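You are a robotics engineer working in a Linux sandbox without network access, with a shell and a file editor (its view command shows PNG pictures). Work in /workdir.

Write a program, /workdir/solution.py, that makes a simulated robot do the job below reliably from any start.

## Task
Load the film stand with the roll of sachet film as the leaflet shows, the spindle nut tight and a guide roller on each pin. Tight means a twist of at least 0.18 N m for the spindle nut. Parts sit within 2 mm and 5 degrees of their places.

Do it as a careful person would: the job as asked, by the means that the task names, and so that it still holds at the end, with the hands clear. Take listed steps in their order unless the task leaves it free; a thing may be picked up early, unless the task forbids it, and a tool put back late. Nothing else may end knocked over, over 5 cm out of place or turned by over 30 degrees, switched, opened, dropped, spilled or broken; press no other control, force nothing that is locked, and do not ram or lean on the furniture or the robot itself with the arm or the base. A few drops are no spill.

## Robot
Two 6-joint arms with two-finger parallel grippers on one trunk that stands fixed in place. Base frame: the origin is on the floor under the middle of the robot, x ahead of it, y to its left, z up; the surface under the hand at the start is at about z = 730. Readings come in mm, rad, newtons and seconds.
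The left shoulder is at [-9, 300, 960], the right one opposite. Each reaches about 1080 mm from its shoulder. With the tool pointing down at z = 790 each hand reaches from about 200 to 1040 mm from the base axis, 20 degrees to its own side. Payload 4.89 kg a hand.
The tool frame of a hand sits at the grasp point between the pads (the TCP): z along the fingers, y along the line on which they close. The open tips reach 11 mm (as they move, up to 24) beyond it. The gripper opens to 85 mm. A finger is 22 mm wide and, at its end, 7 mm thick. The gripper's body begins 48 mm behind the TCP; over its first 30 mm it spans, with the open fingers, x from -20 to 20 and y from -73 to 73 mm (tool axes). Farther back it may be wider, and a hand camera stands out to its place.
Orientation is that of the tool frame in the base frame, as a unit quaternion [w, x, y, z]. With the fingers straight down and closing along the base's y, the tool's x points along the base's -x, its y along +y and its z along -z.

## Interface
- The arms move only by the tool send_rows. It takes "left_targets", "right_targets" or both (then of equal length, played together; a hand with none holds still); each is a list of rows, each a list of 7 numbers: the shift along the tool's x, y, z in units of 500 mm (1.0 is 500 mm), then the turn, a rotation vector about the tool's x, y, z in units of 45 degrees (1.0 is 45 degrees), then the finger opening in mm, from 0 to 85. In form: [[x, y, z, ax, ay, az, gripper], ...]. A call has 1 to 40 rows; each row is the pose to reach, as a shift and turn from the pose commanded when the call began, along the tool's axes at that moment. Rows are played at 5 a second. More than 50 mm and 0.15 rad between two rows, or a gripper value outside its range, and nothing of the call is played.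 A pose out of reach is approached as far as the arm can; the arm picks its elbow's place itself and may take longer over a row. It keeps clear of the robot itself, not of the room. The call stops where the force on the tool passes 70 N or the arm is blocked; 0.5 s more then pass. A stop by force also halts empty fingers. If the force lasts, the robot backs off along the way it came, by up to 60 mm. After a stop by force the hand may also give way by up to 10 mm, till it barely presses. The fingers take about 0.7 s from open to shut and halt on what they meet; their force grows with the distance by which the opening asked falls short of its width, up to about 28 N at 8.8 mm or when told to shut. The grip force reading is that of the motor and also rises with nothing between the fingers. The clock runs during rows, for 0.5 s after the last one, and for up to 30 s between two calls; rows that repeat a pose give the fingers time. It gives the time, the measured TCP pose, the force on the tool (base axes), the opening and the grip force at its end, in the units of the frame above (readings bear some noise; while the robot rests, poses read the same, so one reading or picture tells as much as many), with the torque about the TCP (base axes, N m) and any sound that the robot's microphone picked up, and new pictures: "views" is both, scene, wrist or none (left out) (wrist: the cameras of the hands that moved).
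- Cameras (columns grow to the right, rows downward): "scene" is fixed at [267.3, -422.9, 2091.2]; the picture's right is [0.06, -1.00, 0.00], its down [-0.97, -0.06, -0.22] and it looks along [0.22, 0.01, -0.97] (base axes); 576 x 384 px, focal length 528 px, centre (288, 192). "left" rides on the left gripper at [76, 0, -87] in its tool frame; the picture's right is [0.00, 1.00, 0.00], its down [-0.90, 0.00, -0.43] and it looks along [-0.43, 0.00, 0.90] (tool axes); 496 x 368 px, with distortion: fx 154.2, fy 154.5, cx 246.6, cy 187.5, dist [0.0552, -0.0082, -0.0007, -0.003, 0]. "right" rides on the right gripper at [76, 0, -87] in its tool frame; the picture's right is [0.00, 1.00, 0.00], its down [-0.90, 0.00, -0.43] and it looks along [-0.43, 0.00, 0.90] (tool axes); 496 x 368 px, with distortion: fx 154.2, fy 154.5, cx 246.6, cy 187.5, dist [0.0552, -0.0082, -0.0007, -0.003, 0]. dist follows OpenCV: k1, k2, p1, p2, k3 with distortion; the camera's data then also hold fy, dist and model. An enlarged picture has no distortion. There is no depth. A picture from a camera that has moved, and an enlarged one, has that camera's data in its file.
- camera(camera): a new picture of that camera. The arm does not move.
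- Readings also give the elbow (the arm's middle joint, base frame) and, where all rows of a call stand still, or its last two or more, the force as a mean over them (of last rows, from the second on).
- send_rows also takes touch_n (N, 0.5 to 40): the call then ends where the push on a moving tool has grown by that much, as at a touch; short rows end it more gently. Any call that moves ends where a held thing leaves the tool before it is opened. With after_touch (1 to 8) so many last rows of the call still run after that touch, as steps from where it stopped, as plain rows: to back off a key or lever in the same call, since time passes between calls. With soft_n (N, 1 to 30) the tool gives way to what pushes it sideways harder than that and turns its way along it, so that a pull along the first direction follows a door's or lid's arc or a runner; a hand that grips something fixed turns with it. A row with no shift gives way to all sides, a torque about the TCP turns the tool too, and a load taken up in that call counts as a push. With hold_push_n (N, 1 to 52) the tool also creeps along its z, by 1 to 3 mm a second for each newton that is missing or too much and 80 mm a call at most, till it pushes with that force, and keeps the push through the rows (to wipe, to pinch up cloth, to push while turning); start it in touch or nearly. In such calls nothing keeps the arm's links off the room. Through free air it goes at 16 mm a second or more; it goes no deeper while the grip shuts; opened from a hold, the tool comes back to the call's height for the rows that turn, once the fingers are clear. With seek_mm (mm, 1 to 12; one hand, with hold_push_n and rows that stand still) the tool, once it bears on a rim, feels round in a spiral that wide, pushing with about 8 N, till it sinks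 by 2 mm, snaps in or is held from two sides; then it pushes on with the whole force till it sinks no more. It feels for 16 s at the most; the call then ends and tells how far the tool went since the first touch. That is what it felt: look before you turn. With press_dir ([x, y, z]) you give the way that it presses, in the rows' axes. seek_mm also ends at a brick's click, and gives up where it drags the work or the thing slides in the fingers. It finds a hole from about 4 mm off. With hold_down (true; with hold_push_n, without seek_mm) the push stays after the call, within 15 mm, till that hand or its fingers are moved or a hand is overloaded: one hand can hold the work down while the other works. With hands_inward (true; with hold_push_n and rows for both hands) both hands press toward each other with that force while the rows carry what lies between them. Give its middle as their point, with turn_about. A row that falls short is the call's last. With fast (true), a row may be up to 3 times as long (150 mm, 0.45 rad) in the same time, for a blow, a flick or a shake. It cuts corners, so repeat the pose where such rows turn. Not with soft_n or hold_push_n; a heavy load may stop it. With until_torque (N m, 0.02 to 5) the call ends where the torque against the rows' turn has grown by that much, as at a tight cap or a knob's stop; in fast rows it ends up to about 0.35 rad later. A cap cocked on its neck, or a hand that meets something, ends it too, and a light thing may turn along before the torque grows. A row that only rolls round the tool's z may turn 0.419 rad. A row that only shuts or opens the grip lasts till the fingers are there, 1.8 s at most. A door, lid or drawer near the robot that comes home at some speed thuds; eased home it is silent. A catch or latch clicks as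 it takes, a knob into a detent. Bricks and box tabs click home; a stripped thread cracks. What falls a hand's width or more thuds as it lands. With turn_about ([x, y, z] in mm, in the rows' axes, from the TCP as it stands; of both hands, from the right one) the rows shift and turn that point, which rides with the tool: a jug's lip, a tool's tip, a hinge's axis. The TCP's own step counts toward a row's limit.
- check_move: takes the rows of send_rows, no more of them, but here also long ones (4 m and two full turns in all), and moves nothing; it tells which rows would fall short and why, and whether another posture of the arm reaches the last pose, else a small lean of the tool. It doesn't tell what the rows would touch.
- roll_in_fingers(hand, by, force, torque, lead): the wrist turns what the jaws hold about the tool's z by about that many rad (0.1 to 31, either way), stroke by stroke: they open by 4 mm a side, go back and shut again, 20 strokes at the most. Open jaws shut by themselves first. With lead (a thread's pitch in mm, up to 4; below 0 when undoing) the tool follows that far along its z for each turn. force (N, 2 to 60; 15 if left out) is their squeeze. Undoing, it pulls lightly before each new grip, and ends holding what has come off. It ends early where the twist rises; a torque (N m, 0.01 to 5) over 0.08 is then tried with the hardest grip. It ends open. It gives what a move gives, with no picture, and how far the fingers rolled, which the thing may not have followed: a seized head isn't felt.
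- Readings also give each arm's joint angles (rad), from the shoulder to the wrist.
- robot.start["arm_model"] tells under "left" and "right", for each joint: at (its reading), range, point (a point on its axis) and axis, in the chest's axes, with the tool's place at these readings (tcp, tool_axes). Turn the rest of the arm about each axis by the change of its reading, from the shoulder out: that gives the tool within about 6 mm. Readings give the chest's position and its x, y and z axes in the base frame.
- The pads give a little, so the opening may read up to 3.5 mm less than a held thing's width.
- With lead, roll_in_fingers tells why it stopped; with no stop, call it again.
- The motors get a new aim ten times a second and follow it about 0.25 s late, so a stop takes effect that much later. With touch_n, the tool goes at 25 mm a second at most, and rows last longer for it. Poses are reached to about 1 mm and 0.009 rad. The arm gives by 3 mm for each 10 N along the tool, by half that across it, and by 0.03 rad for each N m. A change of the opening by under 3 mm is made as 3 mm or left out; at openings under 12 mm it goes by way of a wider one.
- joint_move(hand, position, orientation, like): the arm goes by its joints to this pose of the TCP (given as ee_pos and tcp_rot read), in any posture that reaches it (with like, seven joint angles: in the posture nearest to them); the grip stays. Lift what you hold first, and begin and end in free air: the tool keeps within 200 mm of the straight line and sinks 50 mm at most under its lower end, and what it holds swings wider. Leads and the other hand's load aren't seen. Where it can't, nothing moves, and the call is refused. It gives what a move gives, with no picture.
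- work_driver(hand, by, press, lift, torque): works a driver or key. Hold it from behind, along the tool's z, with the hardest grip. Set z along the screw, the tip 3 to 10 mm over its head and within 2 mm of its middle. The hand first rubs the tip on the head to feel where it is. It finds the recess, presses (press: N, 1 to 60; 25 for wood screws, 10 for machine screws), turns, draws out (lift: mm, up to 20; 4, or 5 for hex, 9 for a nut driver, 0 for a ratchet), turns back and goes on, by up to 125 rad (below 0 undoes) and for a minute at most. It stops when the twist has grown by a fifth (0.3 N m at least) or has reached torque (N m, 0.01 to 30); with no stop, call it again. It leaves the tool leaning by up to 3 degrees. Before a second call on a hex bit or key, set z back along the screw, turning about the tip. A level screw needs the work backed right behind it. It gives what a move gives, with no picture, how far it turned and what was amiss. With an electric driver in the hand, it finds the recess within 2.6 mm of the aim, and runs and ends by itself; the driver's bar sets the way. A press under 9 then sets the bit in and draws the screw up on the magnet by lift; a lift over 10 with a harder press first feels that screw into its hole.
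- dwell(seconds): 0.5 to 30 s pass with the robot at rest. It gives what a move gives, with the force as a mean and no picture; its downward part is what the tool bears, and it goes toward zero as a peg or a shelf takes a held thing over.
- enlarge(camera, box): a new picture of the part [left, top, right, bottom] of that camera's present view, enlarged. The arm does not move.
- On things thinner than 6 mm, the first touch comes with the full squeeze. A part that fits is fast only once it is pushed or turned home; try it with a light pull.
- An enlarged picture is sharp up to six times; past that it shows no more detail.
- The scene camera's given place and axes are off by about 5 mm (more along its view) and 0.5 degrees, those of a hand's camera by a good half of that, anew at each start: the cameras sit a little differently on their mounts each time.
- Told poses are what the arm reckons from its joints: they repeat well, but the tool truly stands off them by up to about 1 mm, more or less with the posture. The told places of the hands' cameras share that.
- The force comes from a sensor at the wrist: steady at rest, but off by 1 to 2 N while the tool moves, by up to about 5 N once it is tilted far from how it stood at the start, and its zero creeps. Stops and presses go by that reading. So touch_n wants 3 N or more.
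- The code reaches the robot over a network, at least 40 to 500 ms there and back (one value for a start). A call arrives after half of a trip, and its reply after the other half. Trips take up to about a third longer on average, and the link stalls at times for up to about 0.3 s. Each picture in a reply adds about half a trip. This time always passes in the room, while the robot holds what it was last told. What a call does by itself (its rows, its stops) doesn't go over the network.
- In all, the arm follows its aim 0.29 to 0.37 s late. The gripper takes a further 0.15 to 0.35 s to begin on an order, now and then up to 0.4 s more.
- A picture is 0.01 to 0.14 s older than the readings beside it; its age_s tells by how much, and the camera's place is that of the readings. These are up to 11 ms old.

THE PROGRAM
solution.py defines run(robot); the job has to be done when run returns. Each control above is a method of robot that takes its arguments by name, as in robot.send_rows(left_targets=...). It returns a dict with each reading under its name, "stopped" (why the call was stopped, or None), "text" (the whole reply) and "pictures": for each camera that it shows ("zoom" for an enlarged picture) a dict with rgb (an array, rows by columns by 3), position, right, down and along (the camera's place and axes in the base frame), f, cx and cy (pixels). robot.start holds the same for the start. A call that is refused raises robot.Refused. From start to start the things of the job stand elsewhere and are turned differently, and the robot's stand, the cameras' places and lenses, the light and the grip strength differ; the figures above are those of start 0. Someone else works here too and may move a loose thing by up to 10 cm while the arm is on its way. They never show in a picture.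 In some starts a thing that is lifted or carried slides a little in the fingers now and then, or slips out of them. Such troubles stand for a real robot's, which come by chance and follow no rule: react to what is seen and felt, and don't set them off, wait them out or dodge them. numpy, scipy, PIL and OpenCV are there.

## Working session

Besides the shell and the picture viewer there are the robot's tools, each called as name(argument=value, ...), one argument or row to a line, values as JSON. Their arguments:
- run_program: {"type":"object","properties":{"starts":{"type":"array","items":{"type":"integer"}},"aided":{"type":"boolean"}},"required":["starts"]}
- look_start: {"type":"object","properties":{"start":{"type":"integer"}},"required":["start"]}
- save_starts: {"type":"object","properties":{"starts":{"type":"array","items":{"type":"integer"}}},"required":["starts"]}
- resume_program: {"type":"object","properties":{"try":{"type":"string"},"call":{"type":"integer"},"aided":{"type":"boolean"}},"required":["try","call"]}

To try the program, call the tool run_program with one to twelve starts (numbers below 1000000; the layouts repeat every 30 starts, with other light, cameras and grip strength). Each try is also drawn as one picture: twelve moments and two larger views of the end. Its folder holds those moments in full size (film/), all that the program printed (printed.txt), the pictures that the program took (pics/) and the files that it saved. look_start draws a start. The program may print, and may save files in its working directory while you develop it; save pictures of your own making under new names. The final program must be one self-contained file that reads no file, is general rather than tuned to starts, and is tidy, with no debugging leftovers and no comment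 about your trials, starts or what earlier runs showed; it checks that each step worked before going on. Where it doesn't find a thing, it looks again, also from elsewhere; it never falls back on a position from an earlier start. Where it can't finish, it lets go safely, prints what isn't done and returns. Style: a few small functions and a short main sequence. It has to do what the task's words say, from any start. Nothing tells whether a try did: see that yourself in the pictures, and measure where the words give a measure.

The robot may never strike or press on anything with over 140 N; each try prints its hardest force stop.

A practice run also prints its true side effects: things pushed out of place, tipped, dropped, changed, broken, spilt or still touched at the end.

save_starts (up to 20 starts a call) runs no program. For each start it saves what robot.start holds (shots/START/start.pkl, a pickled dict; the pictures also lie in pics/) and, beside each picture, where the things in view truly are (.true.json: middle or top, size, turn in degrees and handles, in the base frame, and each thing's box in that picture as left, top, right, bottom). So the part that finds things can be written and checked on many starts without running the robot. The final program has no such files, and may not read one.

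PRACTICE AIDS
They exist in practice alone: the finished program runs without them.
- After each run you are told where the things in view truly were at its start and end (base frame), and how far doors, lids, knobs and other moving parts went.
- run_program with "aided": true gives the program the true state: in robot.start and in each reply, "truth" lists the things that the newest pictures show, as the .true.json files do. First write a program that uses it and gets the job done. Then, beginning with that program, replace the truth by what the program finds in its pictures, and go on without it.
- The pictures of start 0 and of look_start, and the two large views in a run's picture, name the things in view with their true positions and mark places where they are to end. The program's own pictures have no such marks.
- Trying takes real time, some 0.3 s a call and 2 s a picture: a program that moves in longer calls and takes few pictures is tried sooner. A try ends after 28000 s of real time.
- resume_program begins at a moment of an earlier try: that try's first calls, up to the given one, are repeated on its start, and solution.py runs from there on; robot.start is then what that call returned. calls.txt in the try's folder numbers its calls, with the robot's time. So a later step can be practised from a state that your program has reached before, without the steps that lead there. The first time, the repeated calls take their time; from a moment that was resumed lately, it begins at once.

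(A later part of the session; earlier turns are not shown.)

```bash
cd /workdir && sed -n 470,930p solution.py
```

```text
def tip_reach(gap):
    """How far the fingertips reach beyond the TCP."""
    return np.interp(gap, [0, 12, 26, 36, 44, 54, 70, 85], [24.3, 25, 24.6, 23.5, 22.6, 21, 17, 11.5])


@lru_cache
def hull(gap):
    """Points in the tool's frame that fill the hand, with its fingers this far apart."""
    inner, tip = gap / 2, tip_reach(gap)
    boxes = [(3, (-11, 11), (inner, inner + 7.5), (tip - 8, tip)),            # fingertip
             (5, (-11, 11), (inner, inner + 13), (tip - 40, tip - 8)),        # finger
             (8, (-20, 20), (inner, inner + 35), (-55, tip - 41)),            # linkage
             (5, (-20, 20), (0, 73), (-53, -48)),                             # palm
             (12, (-38, 38), (0, 73), (-200, -78)),                           # body
             (12, (-55, 98), (0, 15), (-122, -84)),                           # camera and plug
             (20, (-60, 60), (0, 60), (-300, -200))]                          # wrist
    half = np.array([point for spacing, *spans in boxes for point in
                     product(*(np.linspace(a, b, int(np.ceil((b - a) / spacing)) + 1) for a, b in spans))])
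    return np.vstack([half, half * [1, -1, 1]])


class Hand:
    def __init__(self, robot, side):
        self.robot, self.side, self.reply = robot, side, robot.start
        self.lens = robot.camera(camera=side)["pictures"][side]
        self.opening, self.fix = 85.0, np.zeros(6)
        self.taken_at = None

    def read(self, name):
        return np.array(self.reply[f"{self.side}_{name}"], float)

    @property
    def pose(self):
        return Pose(self.read("ee_pos"), Rotation.from_quat(np.roll(self.read("tcp_rot"), -1)).as_matrix())

    @property
    def gap(self):
        return round(float(self.read("finger_gap")), 1)

    @property
    def holding(self):
        return self.gap > self.opening + 4

    def rows(self, goal, step, start=None):
        change = (start or self.pose).inverse() @ goal
        turn = Rotation.from_matrix(change.axes).as_rotvec()
        count = int(np.clip(np.ceil(max(np.linalg.norm(change.at) / step, np.linalg.norm(turn) / 0.14)), 1, 39))
        row = np.r_[change.at / 500, turn / (np.pi / 4)]
        return [[*(row * k / count).tolist(), float(self.opening)] for k in range(1, count + 1)]

    def send(self, rows, **options):
        self.reply = self.robot.send_rows(**{f"{self.side}_targets": rows + rows[-1:]}, **options)
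        if "out of reach" in self.reply["text"]:
            raise OutOfReach("a pose was out of reach")
        return self.reply["stopped"]

    def can_play(self, rows):
        return "fall short" not in self.robot.check_move(**{f"{self.side}_targets": rows})["text"]

    def reaches(self, *goals):
        """Whether the arm can come down from the cruising height and pass the goals, well clear of its own body."""
        rows = self.rows(cruising(goals[0]), 1000)
        for start, goal in zip((cruising(goals[0]), *goals), goals):
            nearer = np.linspace(start.at, goal.at, 6) - [20, 0, 0]
            rows += [self.rows(Pose(at, goal.axes), np.inf)[-1] for at in (*nearer, goal.at)]
        return self.can_play(rows)

    def move(self, goal, step=40.0, start=None):
        """A straight move through free air."""
        rows = self.rows(goal, step, start)
        if np.abs(rows[-1][:6]).max() > 0.003 and (stopped := self.send(rows)):
            raise Trouble(f"a move was stopped: {stopped}")

    def rise(self, by=None, step=20.0):
        """Straight up by so much, else to the cruising height; no farther than the arm reaches."""
        with suppress(OutOfReach):
            self.move(self.pose.shifted(by * UP) if by else cruising(self.pose), step)

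    def swing(self, goal):
        """A move by the joints, into the posture most like the plain one."""
        x, y, z, w = Rotation.from_matrix(goal.axes).as_quat().tolist()
        self.reply = self.robot.joint_move(hand=self.side, position=goal.at.tolist(), orientation=[w, x, y, z],
                                           like=PLAIN_POSTURE)

    def feel(self, goal, step=4.0, start=None, force=5):
        """A slow move that ends at a touch; tells whether it did."""
        return bool(self.send(self.rows(goal, step, start), touch_n=force))

    def travel(self, goal):
        """Up to the cruising height, across (by the joints, if no straight way leads there) and down to the goal."""
        step = 20 if self.holding else 40
        self.rise(step=step)
        if self.can_play(self.rows(cruising(goal), step)):
            self.move(cruising(goal), step)
        else:
            self.rise(60, step)
            self.swing(cruising(goal).shifted(60 * UP))
        self.move(goal, step)

    def grip(self, opening):
        self.opening = opening
        self.send(2 * [[0, 0, 0, 0, 0, 0, float(opening)]])

    def twist(self, **how):
        """Turn what lies between the fingers, stroke by stroke; tells whether the twist rose to the torque."""
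        self.reply = self.robot.roll_in_fingers(hand=self.side, **how)
        return "torque asked" in (self.reply["stopped"] or "")

    def look(self, point, radius):
        """An enlarged view of what lies within radius of the point."""
        x, y, z = (self.pose @ LENS).local(point)
        lens, r2 = self.lens, (x * x + y * y) / z ** 2
        scale = lens["f"] * (1 + lens["dist"][0] * r2 + lens["dist"][1] * r2 ** 2) / z
        size = np.array(lens["rgb"].shape[1::-1])
        half = size * np.clip(scale * radius / size[1], 1 / 12, 0.5)
        middle = np.clip([lens["cx"] + scale * x, lens["cy"] + scale * y], half, size - half)
        box = np.r_[middle - half, middle + half].round().astype(int).tolist()
        return View(self.robot.enlarge(camera=self.side, box=box)["pictures"]["zoom"], self.fix)

    def peer(self, point, radius):
        """Go above the point and look at it, with the fingers wide open; None if it is too far."""
        self.opening = 85.0
        goals = [Pose(point - facing(0, lean) @ [26, 0, 250], facing(0, lean)) for lean in (0, 12, 24, -15)]
        for goal in filter(self.reaches, goals):
            with suppress(OutOfReach):
                self.travel(goal)
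                return self.look(point, radius)
        return None


def cruising(pose):
    return pose.shifted(max(CRUISE - pose.at[2], 0) * UP)


def backed(tool, by):
    return tool.shifted(-by * tool.axis)


# ---------------------------------------------------------------- finding the stand and the parts

SEARCH_ROWS = ((-40, (-35, 265, -335)), (-270, (-335, -35, 265)), (80, (415, 115, -185, -550)),
               (-290, (-580,)), (-110, (-580, 480)))


def find_stand(hand):
    """Look for the stand in the scene picture, then over the table with the hand's camera."""
    hint = spot_stand(View(hand.robot.camera(camera="scene")["pictures"]["scene"]))
    places = [hint.at] if hint else []
    for x, y, *_ in places + list(product((700, 550, 850), (-400, -150, -650))):
        view = hand.peer(np.array([x, y, PLATE_HEIGHT - 14]), 230)
        if stand := view and spot_stand(view):
            return stand
    raise Trouble("the stand was not found")


def measure_stand(hand):
    """Measure the stand, and how the camera sits on the hand, from four sides and by a touch on the spindle."""
    stand, views = find_stand(hand), []
    top = stand.place(STAND.TIPS[0])
    for yaw, offset in ((-70, (20, 0, 60)), (70, (20, 0, 60)), (0, (30, -60, 45)), (0, (0, 0, 45))):
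        hand.move(Pose(top - facing(yaw) @ offset, facing(yaw)))
        views += [hand.look(stand.place([0, -35, 10]), 110), hand.look(stand.place([0, 0, 85]), 10)]
    stand = refine(STAND, stand, views[::2], (16, 12, 9, 6), STAND_SLACK)
    hand.grip(0)
    hand.move(Pose(stand.place(STAND.TIPS[0]) + 40 * UP, facing()))
    touched = hand.feel(hand.pose.shifted(-28 * UP), 3)
    stand = stand.shifted((hand.pose.at[2] - tip_reach(0) - top[2]) * UP)
    hand.rise(40)
    hand.grip(85)
    for view in views:
        view.fix = views[0].fix
    stand = refine(STAND, stand, views, (8, 6, 4, 3, 2, 2), STAND_SLACK)
    if not touched or np.mean([agreement(STAND, stand, view) for view in views]) < 0.45:
        raise Trouble("the stand could not be measured")
    hand.fix = views[0].fix
    return stand


def measure_loose(hand, bench, part, guesses):
    """The pose of a loose part, from close up; None if it isn't there."""
    view = hand.look(guesses[0].at, 50)
    pose = best_fit(part, guesses, view)
    if pose is None or agreement(part, pose, view) < 0.65:
        pose = best_fit(part, [Pose(guesses[0].at, axes) for axes in ATTITUDES], view, least=0.64) or pose
    if pose is None or np.linalg.norm(pose.at - guesses[0].at) > 25:
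        return None
    if rival := not part.reversible and best_fit(part, [pose.flipped()], view):
        pose = max(pose, rival, key=lambda fit: agreement(part, fit, view)
                   - 0.05 * abs(bench.resting(part, fit).at[2] - fit.at[2]))
    vertical = np.copysign(UP, pose.axis)
    level = bench.resting(part, Pose(pose.at, turn_onto(pose.axis, vertical) @ pose.axes))
    tilt_error = np.linalg.norm(pose.at - view.told.at) / 22
    return level if angle(pose.axis, vertical) < tilt_error and abs(level.at[2] - pose.at[2]) < 6 else pose


def survey(hand, bench, place):
    """Look down on the place and note what lies around it; gives each part seen with its likely poses."""
    view = hand.peer(bench.lookout(place), 200)
    if view is None:
        return []
    seen = spot_parts(view, bench)
    bench.loose = [item for item in bench.loose if not view.shows(view.project(item[1].at))]
    bench.loose += [(part, poses[0]) for score, part, poses in seen if score > 0.7]
    return [(part, poses) for _, part, poses in seen]


def find_part(hand, bench, part):
    """Look where such a part was last seen, then all over the table, then once more from other places."""
    for shift in (0, 35):
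        stations = [bench.stand.place([x + shift, y + 2 * shift, 0]) for x, ys in SEARCH_ROWS for y in ys]
        leads, visited = [[pose] for body, pose in bench.loose if body is part], []
        while leads or stations:
            lead = leads.pop(0) if leads else None
            visited.append(lead[0].at + [0, shift, 0] if lead else stations.pop(0))
            seen = survey(hand, bench, visited[-1])
            if lead and all(np.linalg.norm(poses[0].at - lead[0].at) > 30 for _, poses in seen):
                seen.append((part, lead))    # on its edge, a part hardly shows from straight above
            further = []
            for guesses in (poses for body, poses in seen if body is part):
                distances = np.linalg.norm((visited - guesses[0].at)[:, :2], axis=1)
                if distances[-1] < 50 and (pose := measure_loose(hand, bench, part, guesses)):
                    return pose
                if distances.min() > 50:
                    further.append(guesses)
            leads = further + leads
    raise Trouble(f"the {part.name} was not found")


def find_on_rod(hand, bench, part, rod):
    """The pose of the part if it is on the rod, else None."""
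    hand.travel(Pose(np.r_[bench.tip(rod)[:2], bench.tip(0)[2] + 55], facing()))
    seat = bench.seat(part, rod)
    for height in np.arange(0, bench.tip(rod)[2] - seat.at[2] - part.bottom, 20):
        guesses = [seat.shifted((height + more) * UP) for more in (0, 7, 14)]
        pose = best_fit(part, guesses, hand.look(guesses[0].at, 50), 3.0)
        if pose and np.linalg.norm((pose.at - seat.at)[:2]) < part.bore:
            return pose
    return None


# ---------------------------------------------------------------- handling the parts

Grasp = namedtuple("Grasp", "cost tool part_pose width opening")


def grasps(bench, part, pose, lean, twist, height, width):
    """The ways to take the part with this hold that touch nothing else."""
    upright = turn_onto(UP, pose.axis) if pose.axis[2] > -0.9999 else spin([np.pi, 0, 0])
    for roll in range(0, 360, 15):
        axes = upright @ facing(roll, lean) @ spin(np.radians(twist) * UP)
        tilt, yaw = angle(axes[:, 2], -UP), angle(unit(axes[:, 1] * [1, 1, 0]), np.array([0, 1, 0]))
        if tilt > 57 or yaw > 100 or abs(axes[2, 1]) > 0.7:
            continue
        for aside, less, spare in product((0, 11 * axes[2, 0]), (0, 2, 4), (16, 8)):
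            contact = [-aside, 0, tip_reach(width) - max(part.bite - less, 0.5)]
            tool = Pose(pose.place(height * UP) - axes @ contact, axes)
            points = tool.place(np.vstack([hull(width + 3), hull(width + spare)]))
            if min(bench.headroom(points), part.distance(pose.local(points))) > 1:
                room = bench.room(points, ignore=pose.at)
                cost = 2 * max(10 - room, 0) + 2 * less + abs(aside) - 0.5 * spare
                if room > 2:
                    yield Grasp(cost + 0.02 * yaw + 0.1 * tilt + 30 * abs(axes[2, 1]), tool, pose, width, width + spare)
                if room > 10:
                    break


def plan_grasp(hand, bench, part, pose):
    """The grasp that is as nearly along the part's axis as the surroundings and the arm's reach allow."""
    poses = (pose, pose.flipped()) if part.reversible else (pose,)
    for lean, *rest in part.holds():
        options = [grasp for way, side in product(poses, {lean, -lean})
                   for grasp in grasps(bench, part, way, side, *rest)]
        for grasp in sorted(options, key=lambda grasp: grasp.cost)[:16]:
            if not bench.has_failed(grasp.tool) and hand.reaches(backed(grasp.tool, STANDOFF), grasp.tool):
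                return grasp
    raise Trouble(f"the {part.name} can't be gripped where it lies")


def pick(hand, bench, part, pose):
    """Take the part and lift it; gives its pose in the tool's frame."""
    for _ in range(4):
        grasp = plan_grasp(hand, bench, part, pose)
        bench.failed_grasps.append(grasp.tool)
        hand.opening = grasp.opening
        hand.travel(backed(grasp.tool, STANDOFF))
        pose = measure_loose(hand, bench, part, [grasp.part_pose])
        if pose is None:
            raise Trouble(f"the {part.name} is no longer where it was seen")
        if np.linalg.norm(pose.at - grasp.part_pose.at) < 4 and angle(pose.axis, grasp.part_pose.axis) < 8:
            break
        bench.failed_grasps.pop()
    else:
        raise Trouble(f"the {part.name} could not be measured")
    held = grasp.tool.inverse() @ grasp.part_pose
    hand.taken_at = pose @ held.inverse()
    hand.move(backed(hand.taken_at, 35))
    if hand.feel(hand.taken_at):
        raise Trouble(f"the fingers met something beside the {part.name}")
    hand.grip(max(grasp.width - 12, 0))
    if not -5 < hand.gap - grasp.width < 2:
        hand.grip(grasp.width + 8)
        raise Trouble(f"the fingers did not close on the {part.name} as they should")
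    bench.failed_grasps.clear()
    bench.loose = [item for item in bench.loose if np.linalg.norm(item[1].at - pose.at) > 15]
    hand.rise(20, 10)
    return held


def measure_held(hand, part, held):
    """The tool's pose, and the part's pose in the tool's frame."""
    if hand.holding:
        view = hand.look((hand.pose @ held).at, 48)
        guesses = [(view.tool @ Pose(held.at, spin([0, swing, 0]) @ held.axes)).shifted(-sag * UP)
                   for sag, swing in product((0, 4, 8, 13), (0, -0.25, 0.25))]
        if pose := best_fit(part, guesses, view) or best_fit(part, guesses, view, 16.0):
            return view.tool, view.tool.inverse() @ pose
    raise Trouble(f"the {part.name} has slipped")


def carrying(held, yaw, point, at, lean=52):
    """The tool pose that brings this point of the held part to at, with the part as upright as the lean allows."""
    axes = turn_onto(facing(yaw) @ held.axis, UP, lean) @ facing(yaw)
    return Pose(at - axes @ held.place(point), axes)


def set_down(hand, tool):
    """Lower what the hand holds to about this tool pose, and let go."""
    hand.travel(cruising(tool))
    hand.feel(tool.shifted(-2 * UP), 5)
    hand.grip(min(hand.gap + 14, 85))
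    hand.rise(30, 10)


def turn_over(hand, bench, part, held):
    """Set a part that lay the wrong way down on a free spot, turned as far towards upright as the hand can."""
    spots = bench.stand.place([(x, y, 0) for x in (-70, 0) for y in (-300, -230, 150, 220)])
    spots = sorted(spots, key=lambda spot: -bench.room(spot[None]))
    for spot, lean, yaw in product(spots, (52, 45, 38), sorted(range(-90, 91, 30), key=abs)):
        tool = bench.resting(part, carrying(held, yaw, [0, 0, 0], spot, lean) @ held) @ held.inverse()
        points = tool.place(hull(hand.gap + 14))
        lift = max(2 - bench.headroom(points), 0)
        if lift < 8 and bench.room(points) > 15 and hand.reaches(tool):
            return set_down(hand, tool.shifted(lift * UP))
    raise Trouble(f"there is no room to turn the {part.name} over")


def plan_mount(hand, bench, part, rod, held):
    """The yaw at which the hand can take the part farthest down the rod, and how far below the tip that is."""
    tip, end = bench.tip(rod), [0, 0, part.bottom]
    points = np.vstack([hull(part.width), hull(part.width + 14)])
    for depth in np.arange(tip[2] - bench.seat(part, rod).at[2] - part.bottom + 1, 8, -2):
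        tools = {yaw: carrying(held, yaw, end, tip - depth * UP) for yaw in range(-90, 91, 30)}
        rooms = {yaw: min(bench.room(tool.place(points)), bench.headroom(tool.place(points)))
                 for yaw, tool in tools.items()}
        for yaw in sorted(tools, key=lambda yaw: abs(yaw) / 30 - min(rooms[yaw], 12)):
            if rooms[yaw] > 1.8 and hand.reaches(tools[yaw]):
                return yaw, depth
    raise Trouble(f"the hand can't bring the {part.name} onto the stand")


def mount(hand, bench, part, rod, held):
    """Line the held part up with the rod, take it down and let go."""
    tip, end = bench.tip(rod), [0, 0, part.bottom]
    yaw, _ = plan_mount(hand, bench, part, rod, held)
    hand.travel(carrying(held, yaw, end, tip + 25 * UP))
    for _ in range(8):
        tool, held = measure_held(hand, part, held)
        offset = (tool @ held).place(end) - tip
        if np.linalg.norm(offset - 4 * UP) > 1.5:
            hand.feel(carrying(held, yaw, end, tip + 4 * UP), 5, start=tool)
            continue
        depth = plan_mount(hand, bench, part, rod, held)[1]
        if not hand.feel(carrying(held, yaw, end, tip - 9 * UP), 2, start=tool, force=9):
            hand.feel(hand.pose.shifted((9 - depth) * UP))
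        if (hand.pose @ held).place(end)[2] < tip[2] - 6.5:
            hand.grip(part.width + 12)
            return hand.rise(30, 10)
        hand.move(carrying(held, yaw, end, tip + 10 * UP), 10)
    raise Trouble(f"the {part.name} does not go onto the stand")


def let_go(hand):
    """Put back whatever the hand still holds, and raise the hand."""
    with suppress(Trouble):
        if hand.holding and hand.taken_at:
            set_down(hand, hand.taken_at)
    hand.rise()


def load(hand, bench, part, rod):
    """Bring one part to its place on the stand, beginning anew when it is lost on the way."""
    seat, pose, why = bench.seat(part, rod), None, f"the {part.name} does not settle in its place"
    for _ in range(8):
        pose = pose or find_part(hand, bench, part)
        try:
            held = pick(hand, bench, part, pose)
            if angle(held.axis, -UP) > MOUNTING_LEAN:
                turn_over(hand, bench, part, held)
            else:
                mount(hand, bench, part, rod, held)
        except Trouble as trouble:
            why = str(trouble)
            let_go(hand)
        pose = find_on_rod(hand, bench, part, rod)
        if pose and pose.at[2] - seat.at[2] < SEATED + THREAD_LENGTH * (part is NUT):
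            bench.fixed.append((part, seat))
            return
    raise Trouble(why)


def tighten(hand, bench):
    """Run the nut down its thread till the wrist feels the torque with the nut on the cone."""
    seat, tight = bench.seat(NUT, 0), False
    for attempt in range(8):
        pose = find_on_rod(hand, bench, NUT, 0)
        if pose is None:
            break
        height = pose.at[2] - seat.at[2]
        if tight and height < SEATED:
            return
        hand.opening = NUT.width + 14
        tool = Pose(seat.at + (max(height, 0) + NUT.waist - NUT.bite + tip_reach(NUT.width)) * UP, facing())
        hand.move(tool.shifted(25 * UP))
        hand.feel(tool)
        tight = hand.twist(by=22, force=15, lead=NUT_PITCH, torque=NUT_TORQUE if attempt < 4 else 0.85 * NUT_TORQUE)
        if tight:
            hand.twist(by=3, force=60, torque=LAST_TORQUE)
        hand.rise(25, 10)
    raise Trouble("the nut is not tight")


def run(robot):
    hand, left = Hand(robot, "right"), Hand(robot, "left")
    todo = list(STEPS)
    try:
        left.move(Pose(np.array([400.0, 350.0, 1100.0]), facing()))
        bench = Bench(measure_stand(hand))
        for part, rod in STEPS:
            load(hand, bench, part, rod)
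            if part is NUT:
                tighten(hand, bench)
            todo.pop(0)
        hand.travel(Pose(bench.stand.place([-200, 0, 230]), facing()))
        print("The film stand is loaded.")
    except (Trouble, robot.Refused) as trouble:
        print(f"Not done: {', '.join(part.name for part, _ in todo)} ({trouble}).")
        with suppress(Trouble, robot.Refused):
            let_go(hand)
```

run_program(
  starts=[4101,4112,4123,4134,4145,4156,4167,4178,4189,4200,4211,4222],
  aided=false,
)

```text
start 4101: the program ran to its end; ended at 601 s after 330 calls; force stops 0; side effects: none; picture: runs/058_start4101/film.png
truly, at the start (base frame, mm): cork brake ring middle [558.0, -113.0, 744.0], turned -21.0 degrees; flanged hub middle [644.0, -172.0, 750.0], turned 144.0 degrees; film roll middle [701.0, -625.0, 771.0], turned -22.0 degrees; clamping cone middle [667.0, -701.0, 750.0], turned 104.0 degrees; guide roller middle [728.0, -381.0, 771.0], turned -51.0 degrees; guide roller middle [528.0, -317.0, 771.0], turned -174.0 degrees; spindle nut middle [630.0, -635.0, 748.0], turned -74.0 degrees; film stand base middle [635.0, -410.0, 798.0], turned -90.0 degrees; film stand work board middle [625.0, -410.0, 741.0], turned -90.0 degrees
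truly, at the end (base frame, mm): cork brake ring middle [635.0, -375.0, 758.0], turned -19.0 degrees; flanged hub middle [635.0, -375.0, 772.0], turned 147.0 degrees; film roll middle [635.0, -374.0, 797.0], turned -22.0 degrees; clamping cone middle [635.0, -375.0, 827.0], turned 101.0 degrees; guide roller middle [657.0, -482.0, 785.0], turned -56.0 degrees; guide roller middle [609.0, -450.0, 785.0], turned -144.0 degrees; spindle nut middle [635.0, -375.0, 846.0], turned -90.0 degrees; film stand base middle [635.0, -410.0, 798.0], turned -90.0 degrees; film stand work board middle [625.0, -410.0, 741.0], turned -90.0 degrees; kitchen scale tare button middle [564.0, 395.0, 779.0], slid to -0.0 (shut 0.0, open 2.0); kitchen scale middle [650.0, 450.0, 769.0], turned -90.0 degrees
truly, parts that move: kitchen scale tare button slides from 0 (shut) to 2 (open) mm: -0 at the start, -0 to -0 on the way, -0 at the end
The film stand is loaded.

start 4112: the program ran to its end; ended at 529 s after 307 calls; force stops 0; side effects: none; picture: runs/058_start4112/film.png
truly, at the start (base frame, mm): cork brake ring middle [536.0, -36.0, 744.0], turned -136.0 degrees; flanged hub middle [660.0, -198.0, 750.0], turned -135.0 degrees; film roll middle [522.0, -438.0, 771.0], turned 14.0 degrees; clamping cone middle [737.0, -511.0, 750.0], turned 169.0 degrees; guide roller middle [639.0, -128.0, 771.0], turned -138.0 degrees; guide roller middle [502.0, -148.0, 771.0], turned -104.0 degrees; spindle nut middle [544.0, -372.0, 748.0], turned -15.0 degrees; film stand base middle [635.0, -460.0, 798.0], turned -90.0 degrees; film stand work board middle [625.0, -460.0, 741.0], turned -90.0 degrees; kitchen scale tare button middle [564.0, 345.0,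 779.0], slid to -0.0 (shut 0.0, open 2.0)
truly, at the end (base frame, mm): cork brake ring middle [635.0, -425.0, 758.0], turned -136.0 degrees; flanged hub middle [635.0, -425.0, 772.0], turned -102.0 degrees; film roll middle [635.0, -425.0, 797.0], turned 14.0 degrees; clamping cone middle [635.0, -425.0, 827.0], turned 169.0 degrees; guide roller middle [657.0, -532.0, 785.0], turned -139.0 degrees; guide roller middle [609.0, -500.0, 785.0], turned -74.0 degrees; spindle nut middle [635.0, -425.0, 846.0], turned -34.0 degrees; film stand base middle [635.0, -460.0, 798.0], turned -90.0 degrees; film stand work board middle [625.0, -460.0, 741.0], turned -90.0 degrees; kitchen scale tare button middle [564.0, 345.0, 779.0], slid to -0.0 (shut 0.0, open 2.0); kitchen scale middle [650.0, 400.0, 769.0], turned -90.0 degrees
truly, parts that move: kitchen scale tare button slides from 0 (shut) to 2 (open) mm: -0 at the start, -0 to -0 on the way, -0 at the end
The film stand is loaded.

start 4123: the program ran to its end; ended at 576 s after 305 calls; force stops 0; side effects: none; picture: runs/058_start4123/film.png
truly, at the start (base frame, mm): cork brake ring middle [488.0, -144.0, 744.0], turned 73.0 degrees; flanged hub middle [673.0, -163.0, 750.0], turned -51.0 degrees; film roll middle [655.0, -645.0, 771.0], turned 103.0 degrees; clamping cone middle [517.0, -648.0, 750.0], turned -115.0 degrees; guide roller middle [737.0, -430.0, 771.0], turned -39.0 degrees; guide roller middle [491.0, -27.0, 771.0], turned 32.0 degrees; spindle nut middle [741.0, -526.0, 748.0], turned -145.0 degrees; film stand base middle [635.0, -410.0, 798.0], turned -90.0 degrees; film stand work board middle [625.0, -410.0, 741.0], turned -90.0 degrees
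truly, at the end (base frame, mm): cork brake ring middle [635.0, -375.0, 758.0], turned 76.0 degrees; flanged hub middle [636.0, -375.0, 772.0], turned -55.0 degrees; film roll middle [636.0, -375.0, 797.0], turned 103.0 degrees; clamping cone middle [636.0, -375.0, 827.0], turned -116.0 degrees; guide roller middle [657.0, -482.0, 785.0], turned -38.0 degrees; guide roller middle [609.0, -450.0, 785.0], turned 63.0 degrees; spindle nut middle [635.0, -375.0, 846.0], turned -164.0 degrees; film stand base middle [635.0, -410.0, 798.0], turned -90.0 degrees; film stand work board middle [625.0, -410.0, 741.0], turned -90.0 degrees; kitchen scale tare button middle [564.0, 395.0, 779.0], slid to -0.0 (shut 0.0, open 2.0); kitchen scale middle [650.0, 450.0, 769.0], turned -90.0 degrees
truly, parts that move: kitchen scale tare button slides from 0 (shut) to 2 (open) mm: -0 at the start, -0 to -0 on the way, -0 at the end
The film stand is loaded.

start 4134: the program ran to its end; ended at 593 s after 344 calls; force stops 0; side effects: none; picture: runs/058_start4134/film.png
truly, at the start (base frame, mm): cork brake ring middle [617.0, -120.0, 744.0], turned 97.0 degrees; flanged hub middle [702.0, -29.0, 750.0], turned -20.0 degrees; film roll middle [733.0, -719.0, 771.0], turned -114.0 degrees; clamping cone middle [671.0, -553.0, 750.0], turned -59.0 degrees; guide roller middle [771.0, -379.0, 771.0], turned 179.0 degrees; guide roller middle [624.0, -4.0, 771.0], turned 93.0 degrees; spindle nut middle [554.0, -274.0, 748.0], turned -34.0 degrees; film stand base middle [685.0, -410.0, 798.0], turned -90.0 degrees; film stand work board middle [675.0, -410.0, 741.0], turned -90.0 degrees
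truly, at the end (base frame, mm): cork brake ring middle [685.0, -375.0, 758.0], turned 101.0 degrees; flanged hub middle [685.0, -375.0, 772.0], turned -16.0 degrees; film roll middle [686.0, -375.0, 797.0], turned -114.0 degrees; clamping cone middle [685.0, -375.0, 827.0], turned -58.0 degrees; guide roller middle [706.0, -482.0, 785.0], turned 178.0 degrees; guide roller middle [659.0, -450.0, 785.0], turned 123.0 degrees; spindle nut middle [685.0, -375.0, 846.0], turned -53.0 degrees; film stand base middle [685.0, -410.0, 798.0], turned -90.0 degrees; film stand work board middle [675.0, -410.0, 741.0], turned -90.0 degrees; kitchen scale tare button middle [614.0, 395.0, 779.0], slid to -0.0 (shut 0.0, open 2.0)
truly, parts that move: kitchen scale tare button slides from 0 (shut) to 2 (open) mm: -0 at the start, -0 to -0 on the way, -0 at the end
The film stand is loaded.

start 4145: the program ran to its end; ended at 567 s after 306 calls; force stops 0; side effects: none; picture: runs/058_start4145/film.png
truly, at the start (base frame, mm): cork brake ring middle [528.0, -121.0, 744.0], turned 90.0 degrees; flanged hub middle [709.0, -97.0, 750.0], turned 28.0 degrees; film roll middle [672.0, -577.0, 771.0], turned -147.0 degrees; clamping cone middle [717.0, -715.0, 750.0], turned -59.0 degrees; guide roller middle [790.0, -245.0, 771.0], turned -158.0 degrees; guide roller middle [561.0, -179.0, 771.0], turned -20.0 degrees; spindle nut middle [578.0, -618.0, 748.0], turned 47.0 degrees; film stand base middle [685.0, -410.0, 798.0], turned -90.0 degrees; film stand work board middle [675.0, -410.0, 741.0], turned -90.0 degrees
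truly, at the end (base frame, mm): cork brake ring middle [685.0, -375.0, 758.0], turned 97.0 degrees; flanged hub middle [685.0, -375.0, 772.0], turned 31.0 degrees; film roll middle [686.0, -375.0, 797.0], turned -147.0 degrees; clamping cone middle [685.0, -375.0, 827.0], turned -59.0 degrees; guide roller middle [707.0, -482.0, 785.0], turned -158.0 degrees; guide roller middle [659.0, -450.0, 785.0], turned 10.0 degrees; spindle nut middle [685.0, -375.0, 846.0], turned 22.0 degrees; film stand base middle [685.0, -410.0, 798.0], turned -90.0 degrees; film stand work board middle [675.0, -410.0, 741.0], turned -90.0 degrees; kitchen scale tare button middle [614.0, 395.0, 779.0], slid to -0.0 (shut 0.0, open 2.0)
truly, parts that move: kitchen scale tare button slides from 0 (shut) to 2 (open) mm: -0 at the start, -0 to -0 on the way, -0 at the end
The film stand is loaded.

start 4156: the program ran to its end; ended at 590 s after 350 calls; force stops 0; side effects: none; picture: runs/058_start4156/film.png
truly, at the start (base frame, mm): cork brake ring middle [469.0, -152.0, 744.0], turned -73.0 degrees; flanged hub middle [662.0, -144.0, 750.0], turned -36.0 degrees; film roll middle [499.0, -520.0, 771.0], turned -57.0 degrees; clamping cone middle [666.0, -667.0, 750.0], turned 80.0 degrees; guide roller middle [733.0, -181.0, 771.0], turned -30.0 degrees; guide roller middle [533.0, -30.0, 771.0], turned -21.0 degrees; spindle nut middle [529.0, -747.0, 748.0], turned 13.0 degrees; kitchen scale middle [650.0, 400.0, 769.0], turned -90.0 degrees; kitchen scale tare button middle [564.0, 345.0, 779.0], slid to -0.0 (shut 0.0, open 2.0); jar lid middle [890.0, 330.0, 869.0], turned -90.0 degrees; film stand base middle [635.0, -460.0, 798.0], turned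 -90.0 degrees; film stand work board middle [625.0, -460.0, 741.0], turned -90.0 degrees; bean jar middle [890.0, 330.0, 816.0], turned -90.0 degrees
truly, at the end (base frame, mm): flanged hub middle [635.0, -425.0, 772.0], turned -34.0 degrees; film roll middle [636.0, -425.0, 797.0], turned -55.0 degrees; clamping cone middle [635.0, -425.0, 827.0], turned 79.0 degrees; guide roller middle [609.0, -500.0, 785.0], turned 0.0 degrees; guide roller middle [657.0, -532.0, 785.0], turned -21.0 degrees; spindle nut middle [635.0, -425.0, 846.0], turned -5.0 degrees; film stand base middle [635.0, -460.0, 798.0], turned -90.0 degrees; film stand work board middle [625.0, -460.0, 741.0], turned -90.0 degrees; kitchen scale tare button middle [564.0, 345.0, 779.0], slid to -0.0 (shut 0.0, open 2.0); kitchen scale middle [650.0, 400.0, 769.0], turned -90.0 degrees
truly, parts that move: kitchen scale tare button slides from 0 (shut) to 2 (open) mm: -0 at the start, -0 to -0 on the way, -0 at the end
The film stand is loaded.

start 4167: the program ran to its end; ended at 750 s after 473 calls; force stops 0; side effects: none; picture: runs/058_start4167/film.png
truly, at the start (base frame, mm): cork brake ring middle [488.0, -362.0, 744.0], turned -75.0 degrees; flanged hub middle [668.0, -148.0, 750.0], turned -171.0 degrees; film roll middle [561.0, -663.0, 771.0], turned -165.0 degrees; clamping cone middle [484.0, -540.0, 750.0], turned 164.0 degrees; guide roller middle [625.0, -258.0, 771.0], turned -23.0 degrees; guide roller middle [604.0, -48.0, 771.0], turned 101.0 degrees; spindle nut middle [664.0, -735.0, 748.0], turned -180.0 degrees; film stand base middle [635.0, -460.0, 798.0], turned -90.0 degrees; film stand work board middle [625.0, -460.0, 741.0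], turned -90.0 degrees; kitchen scale tare button middle [564.0, 345.0, 779.0], slid to -0.0 (shut 0.0, open 2.0)
truly, at the end (base frame, mm): cork brake ring middle [635.0, -425.0, 758.0], turned -81.0 degrees; flanged hub middle [635.0, -425.0, 772.0], turned -169.0 degrees; film roll middle [636.0, -425.0, 797.0], turned -165.0 degrees; clamping cone middle [635.0, -425.0, 827.0], turned 164.0 degrees; guide roller middle [609.0, -500.0, 785.0], turned 6.0 degrees; guide roller middle [657.0, -532.0, 785.0], turned 102.0 degrees; spindle nut middle [635.0, -425.0, 846.0], turned 30.0 degrees; film stand base middle [635.0, -460.0, 798.0], turned -90.0 degrees; film stand work board middle [625.0, -460.0, 741.0], turned -90.0 degrees; kitchen scale tare button middle [564.0, 345.0, 779.0], slid to -0.0 (shut 0.0, open 2.0); kitchen scale middle [650.0, 400.0, 769.0], turned -90.0 degrees
truly, parts that move: kitchen scale tare button slides from 0 (shut) to 2 (open) mm: -0 at the start, -0 to -0 on the way, -0 at the end
The film stand is loaded.

start 4178: the program ran to its end; ended at 566 s after 320 calls; force stops 0; side effects: none; picture: runs/058_start4178/film.png
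truly, at the start (base frame, mm): cork brake ring middle [457.0, -396.0, 741.0], turned -154.0 degrees; flanged hub middle [600.0, -150.0, 750.0], turned 150.0 degrees; film roll middle [535.0, -362.0, 771.0], turned -66.0 degrees; clamping cone middle [583.0, -759.0, 750.0], turned 60.0 degrees; guide roller middle [742.0, -161.0, 771.0], turned 6.0 degrees; guide roller middle [569.0, -17.0, 771.0], turned 41.0 degrees; spindle nut middle [493.0, -606.0, 748.0], turned 41.0 degrees
truly, at the end (base frame, mm): cork brake ring middle [635.0, -375.0, 758.0], turned -154.0 degrees; flanged hub middle [635.0, -375.0, 772.0], turned 146.0 degrees; film roll middle [636.0, -375.0, 797.0], turned -66.0 degrees; clamping cone middle [635.0, -375.0, 827.0], turned 59.0 degrees; guide roller middle [609.0, -450.0, 785.0], turned 37.0 degrees; guide roller middle [657.0, -482.0, 785.0], turned 41.0 degrees; spindle nut middle [635.0, -375.0, 846.0], turned 20.0 degrees; film stand base middle [635.0, -410.0, 798.0], turned -90.0 degrees; film stand work board middle [625.0, -410.0, 741.0], turned -90.0 degrees; kitchen scale tare button middle [564.0, 395.0, 779.0], slid to -0.0 (shut 0.0, open 2.0); kitchen scale middle [650.0, 450.0, 769.0], turned -90.0 degrees
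truly, parts that move: kitchen scale tare button slides from 0 (shut) to 2 (open) mm: -0 at the start, -0 to -0 on the way, -0 at the end
The film stand is loaded.

start 4189: the program ran to its end; ended at 562 s after 316 calls; force stops 0; side effects: none; picture: runs/058_start4189/film.png
truly, at the start (base frame, mm): cork brake ring middle [477.0, -178.0, 744.0], turned 62.0 degrees; flanged hub middle [726.0, -242.0, 750.0], turned 164.0 degrees; film roll middle [468.0, -541.0, 771.0], turned 1.0 degrees; clamping cone middle [591.0, -575.0, 750.0], turned -121.0 degrees; guide roller middle [736.0, -128.0, 771.0], turned 162.0 degrees; guide roller middle [543.0, -115.0, 771.0], turned 10.0 degrees; spindle nut middle [730.0, -619.0, 748.0], turned -146.0 degrees; film stand base middle [635.0, -410.0, 798.0], turned -90.0 degrees; film stand work board middle [625.0, -410.0, 741.0], turned -90.0 degrees
truly, at the end (base frame, mm): cork brake ring middle [635.0, -375.0, 758.0], turned 58.0 degrees; flanged hub middle [635.0, -375.0, 772.0], turned 172.0 degrees; film roll middle [636.0, -375.0, 797.0], turned 1.0 degrees; clamping cone middle [635.0, -375.0, 827.0], turned -122.0 degrees; guide roller middle [657.0, -482.0, 785.0], turned 164.0 degrees; guide roller middle [609.0, -450.0, 785.0], turned 28.0 degrees; spindle nut middle [635.0, -375.0, 846.0], turned -167.0 degrees; film stand base middle [635.0, -410.0, 798.0], turned -90.0 degrees; film stand work board middle [625.0, -410.0, 741.0], turned -90.0 degrees; kitchen scale tare button middle [564.0, 395.0, 779.0], slid to -0.0 (shut 0.0, open 2.0); kitchen scale middle [650.0, 450.0, 769.0], turned -90.0 degrees
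truly, parts that move: kitchen scale tare button slides from 0 (shut) to 2 (open) mm: -0 at the start, -0 to -0 on the way, -0 at the end
The film stand is loaded.

start 4200: the program ran to its end; ended at 568 s after 318 calls; force stops 0; side effects: none; picture: runs/058_start4200/film.png
truly, at the start (base frame, mm): cork brake ring middle [495.0, -167.0, 744.0], turned 96.0 degrees; flanged hub middle [688.0, -134.0, 750.0], turned -106.0 degrees; film roll middle [566.0, -657.0, 771.0], turned 176.0 degrees; clamping cone middle [662.0, -699.0, 750.0], turned 70.0 degrees; guide roller middle [743.0, -278.0, 771.0], turned 5.0 degrees; guide roller middle [558.0, -225.0, 771.0], turned -74.0 degrees; spindle nut middle [732.0, -504.0, 748.0], turned -53.0 degrees; film stand base middle [635.0, -410.0, 798.0], turned -90.0 degrees; film stand work board middle [625.0, -410.0, 741.0], turned -90.0 degrees
truly, at the end (base frame, mm): cork brake ring middle [635.0, -375.0, 758.0], turned 99.0 degrees; flanged hub middle [635.0, -375.0, 772.0], turned -101.0 degrees; film roll middle [636.0, -375.0, 797.0], turned 176.0 degrees; clamping cone middle [635.0, -375.0, 827.0], turned 70.0 degrees; guide roller middle [657.0, -482.0, 785.0], turned 6.0 degrees; guide roller middle [609.0, -450.0, 785.0], turned -44.0 degrees; spindle nut middle [635.0, -375.0, 846.0], turned -71.0 degrees; film stand base middle [635.0, -410.0, 798.0], turned -90.0 degrees; film stand work board middle [625.0, -410.0, 741.0], turned -90.0 degrees; kitchen scale tare button middle [564.0, 395.0, 779.0], slid to -0.0 (shut 0.0, open 2.0); kitchen scale middle [650.0, 450.0, 769.0], turned -90.0 degrees
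truly, parts that move: kitchen scale tare button slides from 0 (shut) to 2 (open) mm: -0 at the start, -0 to -0 on the way, -0 at the end
The film stand is loaded.

start 4211: the program ran to its end; ended at 593 s after 325 calls; force stops 0; side effects: none; picture: runs/058_start4211/film.png
truly, at the start (base frame, mm): cork brake ring middle [790.0, -189.0, 744.0], turned 1.0 degrees; flanged hub middle [919.0, -182.0, 750.0], turned 91.0 degrees; film roll middle [733.0, -398.0, 771.0], turned 63.0 degrees; clamping cone middle [934.0, -740.0, 750.0], turned 33.0 degrees; guide roller middle [873.0, -83.0, 771.0], turned 101.0 degrees; guide roller middle [808.0, -246.0, 771.0], turned 126.0 degrees; spindle nut middle [764.0, -470.0, 748.0], turned 42.0 degrees; film stand base middle [885.0, -460.0, 798.0], turned -90.0 degrees; film stand work board middle [875.0, -460.0, 741.0], turned -90.0 degrees
truly, at the end (base frame, mm): cork brake ring middle [885.0, -425.0, 758.0], turned 35.0 degrees; flanged hub middle [885.0, -425.0, 772.0], turned 100.0 degrees; film roll middle [885.0, -425.0, 797.0], turned 63.0 degrees; clamping cone middle [885.0, -425.0, 827.0], turned 33.0 degrees; guide roller middle [859.0, -500.0, 785.0], turned 134.0 degrees; guide roller middle [906.0, -532.0, 785.0], turned 125.0 degrees; spindle nut middle [885.0, -425.0, 846.0], turned 18.0 degrees; film stand base middle [885.0, -460.0, 798.0], turned -90.0 degrees; film stand work board middle [875.0, -460.0, 741.0], turned -90.0 degrees
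truly, parts that move: kitchen scale tare button slides from 0 (shut) to 2 (open) mm: -0 at the start, -0 to -0 on the way, -0 at the end
The film stand is loaded.

start 4222: the program ran to its end; ended at 624 s after 371 calls; force stops 0; side effects: none; picture: runs/058_start4222/film.png
truly, at the start (base frame, mm): cork brake ring middle [553.0, -413.0, 744.0], turned 2.0 degrees; flanged hub middle [745.0, -253.0, 750.0], turned 122.0 degrees; film roll middle [537.0, -591.0, 771.0], turned -168.0 degrees; clamping cone middle [752.0, -555.0, 750.0], turned 16.0 degrees; guide roller middle [693.0, -16.0, 771.0], turned -21.0 degrees; guide roller middle [557.0, -223.0, 771.0], turned -83.0 degrees; spindle nut middle [456.0, -464.0, 742.0], turned -65.0 degrees; film stand base middle [635.0, -360.0, 798.0], turned -90.0 degrees; film stand work board middle [625.0, -360.0, 741.0], turned -90.0 degrees
truly, at the end (base frame, mm): cork brake ring middle [635.0, -325.0, 758.0], turned 4.0 degrees; flanged hub middle [635.0, -325.0, 772.0], turned 124.0 degrees; film roll middle [636.0, -325.0, 797.0], turned -168.0 degrees; clamping cone middle [635.0, -325.0, 827.0], turned 14.0 degrees; guide roller middle [609.0, -400.0, 785.0], turned 9.0 degrees; guide roller middle [657.0, -432.0, 785.0], turned -83.0 degrees; spindle nut middle [635.0, -325.0, 846.0], turned -86.0 degrees; film stand base middle [635.0, -360.0, 798.0], turned -90.0 degrees; film stand work board middle [625.0, -360.0, 741.0], turned -90.0 degrees; kitchen scale middle [650.0, 500.0, 769.0], turned -90.0 degrees
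The film stand is loaded.
```

```bash
cd /workdir && ls runs/058_start4156 && head -5 runs/058_start4156/calls.txt | cut -c1-250; for d in runs/058_*; do echo "== $d"; grep -i -E "held thing|left the|slip|thud|crack|blocked" $d/calls.txt | cut -c1-220; grep -E "roll_in_fingers" $d/calls.txt | cut -c1-260; done
```

```text
calls.txt
film
film.png
pics
printed.txt
solution.py
1 0.1 s camera
2 0.2 s camera
3 2.6 s send_rows
4 2.7 s camera
5 2.9 s check_move
== runs/058_start4101
235 376.0 s roll_in_fingers
244 455.6 s roll_in_fingers
253 485.3 s roll_in_fingers
254 505.1 s roll_in_fingers
== runs/058_start4112
211 305.8 s roll_in_fingers
220 384.8 s roll_in_fingers
229 413.1 s roll_in_fingers
230 433.6 s roll_in_fingers
== runs/058_start4123
209 343.3 s roll_in_fingers
218 422.3 s roll_in_fingers
227 451.4 s roll_in_fingers
228 470.9 s roll_in_fingers
== runs/058_start4134
249 364.9 s roll_in_fingers
258 444.2 s roll_in_fingers
267 474.4 s roll_in_fingers
268 495.5 s roll_in_fingers
== runs/058_start4145
212 327.8 s roll_in_fingers
221 407.0 s roll_in_fingers
230 435.2 s roll_in_fingers
231 473.4 s roll_in_fingers
== runs/058_start4156
253 344.9 s roll_in_fingers
262 422.0 s roll_in_fingers
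271 471.5 s roll_in_fingers
272 491.2 s roll_in_fingers
== runs/058_start4167
346 475.7 s roll_in_fingers
355 554.0 s roll_in_fingers
364 581.7 s roll_in_fingers
365 620.0 s roll_in_fingers
== runs/058_start4178
226 337.3 s roll_in_fingers
235 414.9 s roll_in_fingers
244 443.7 s roll_in_fingers
245 464.8 s roll_in_fingers
== runs/058_start4189
219 326.5 s roll_in_fingers
228 406.8 s roll_in_fingers
237 435.1 s roll_in_fingers
238 463.9 s roll_in_fingers
== runs/058_start4200
221 326.1 s roll_in_fingers
230 404.9 s roll_in_fingers
239 461.1 s roll_in_fingers
240 471.9 s roll_in_fingers
== runs/058_start4211
227 342.9 s roll_in_fingers
236 423.9 s roll_in_fingers
245 454.3 s roll_in_fingers
246 484.5 s roll_in_fingers
== runs/058_start4222
275 391.0 s roll_in_fingers
284 472.2 s roll_in_fingers
293 500.9 s roll_in_fingers
294 517.0 s roll_in_fingers
```

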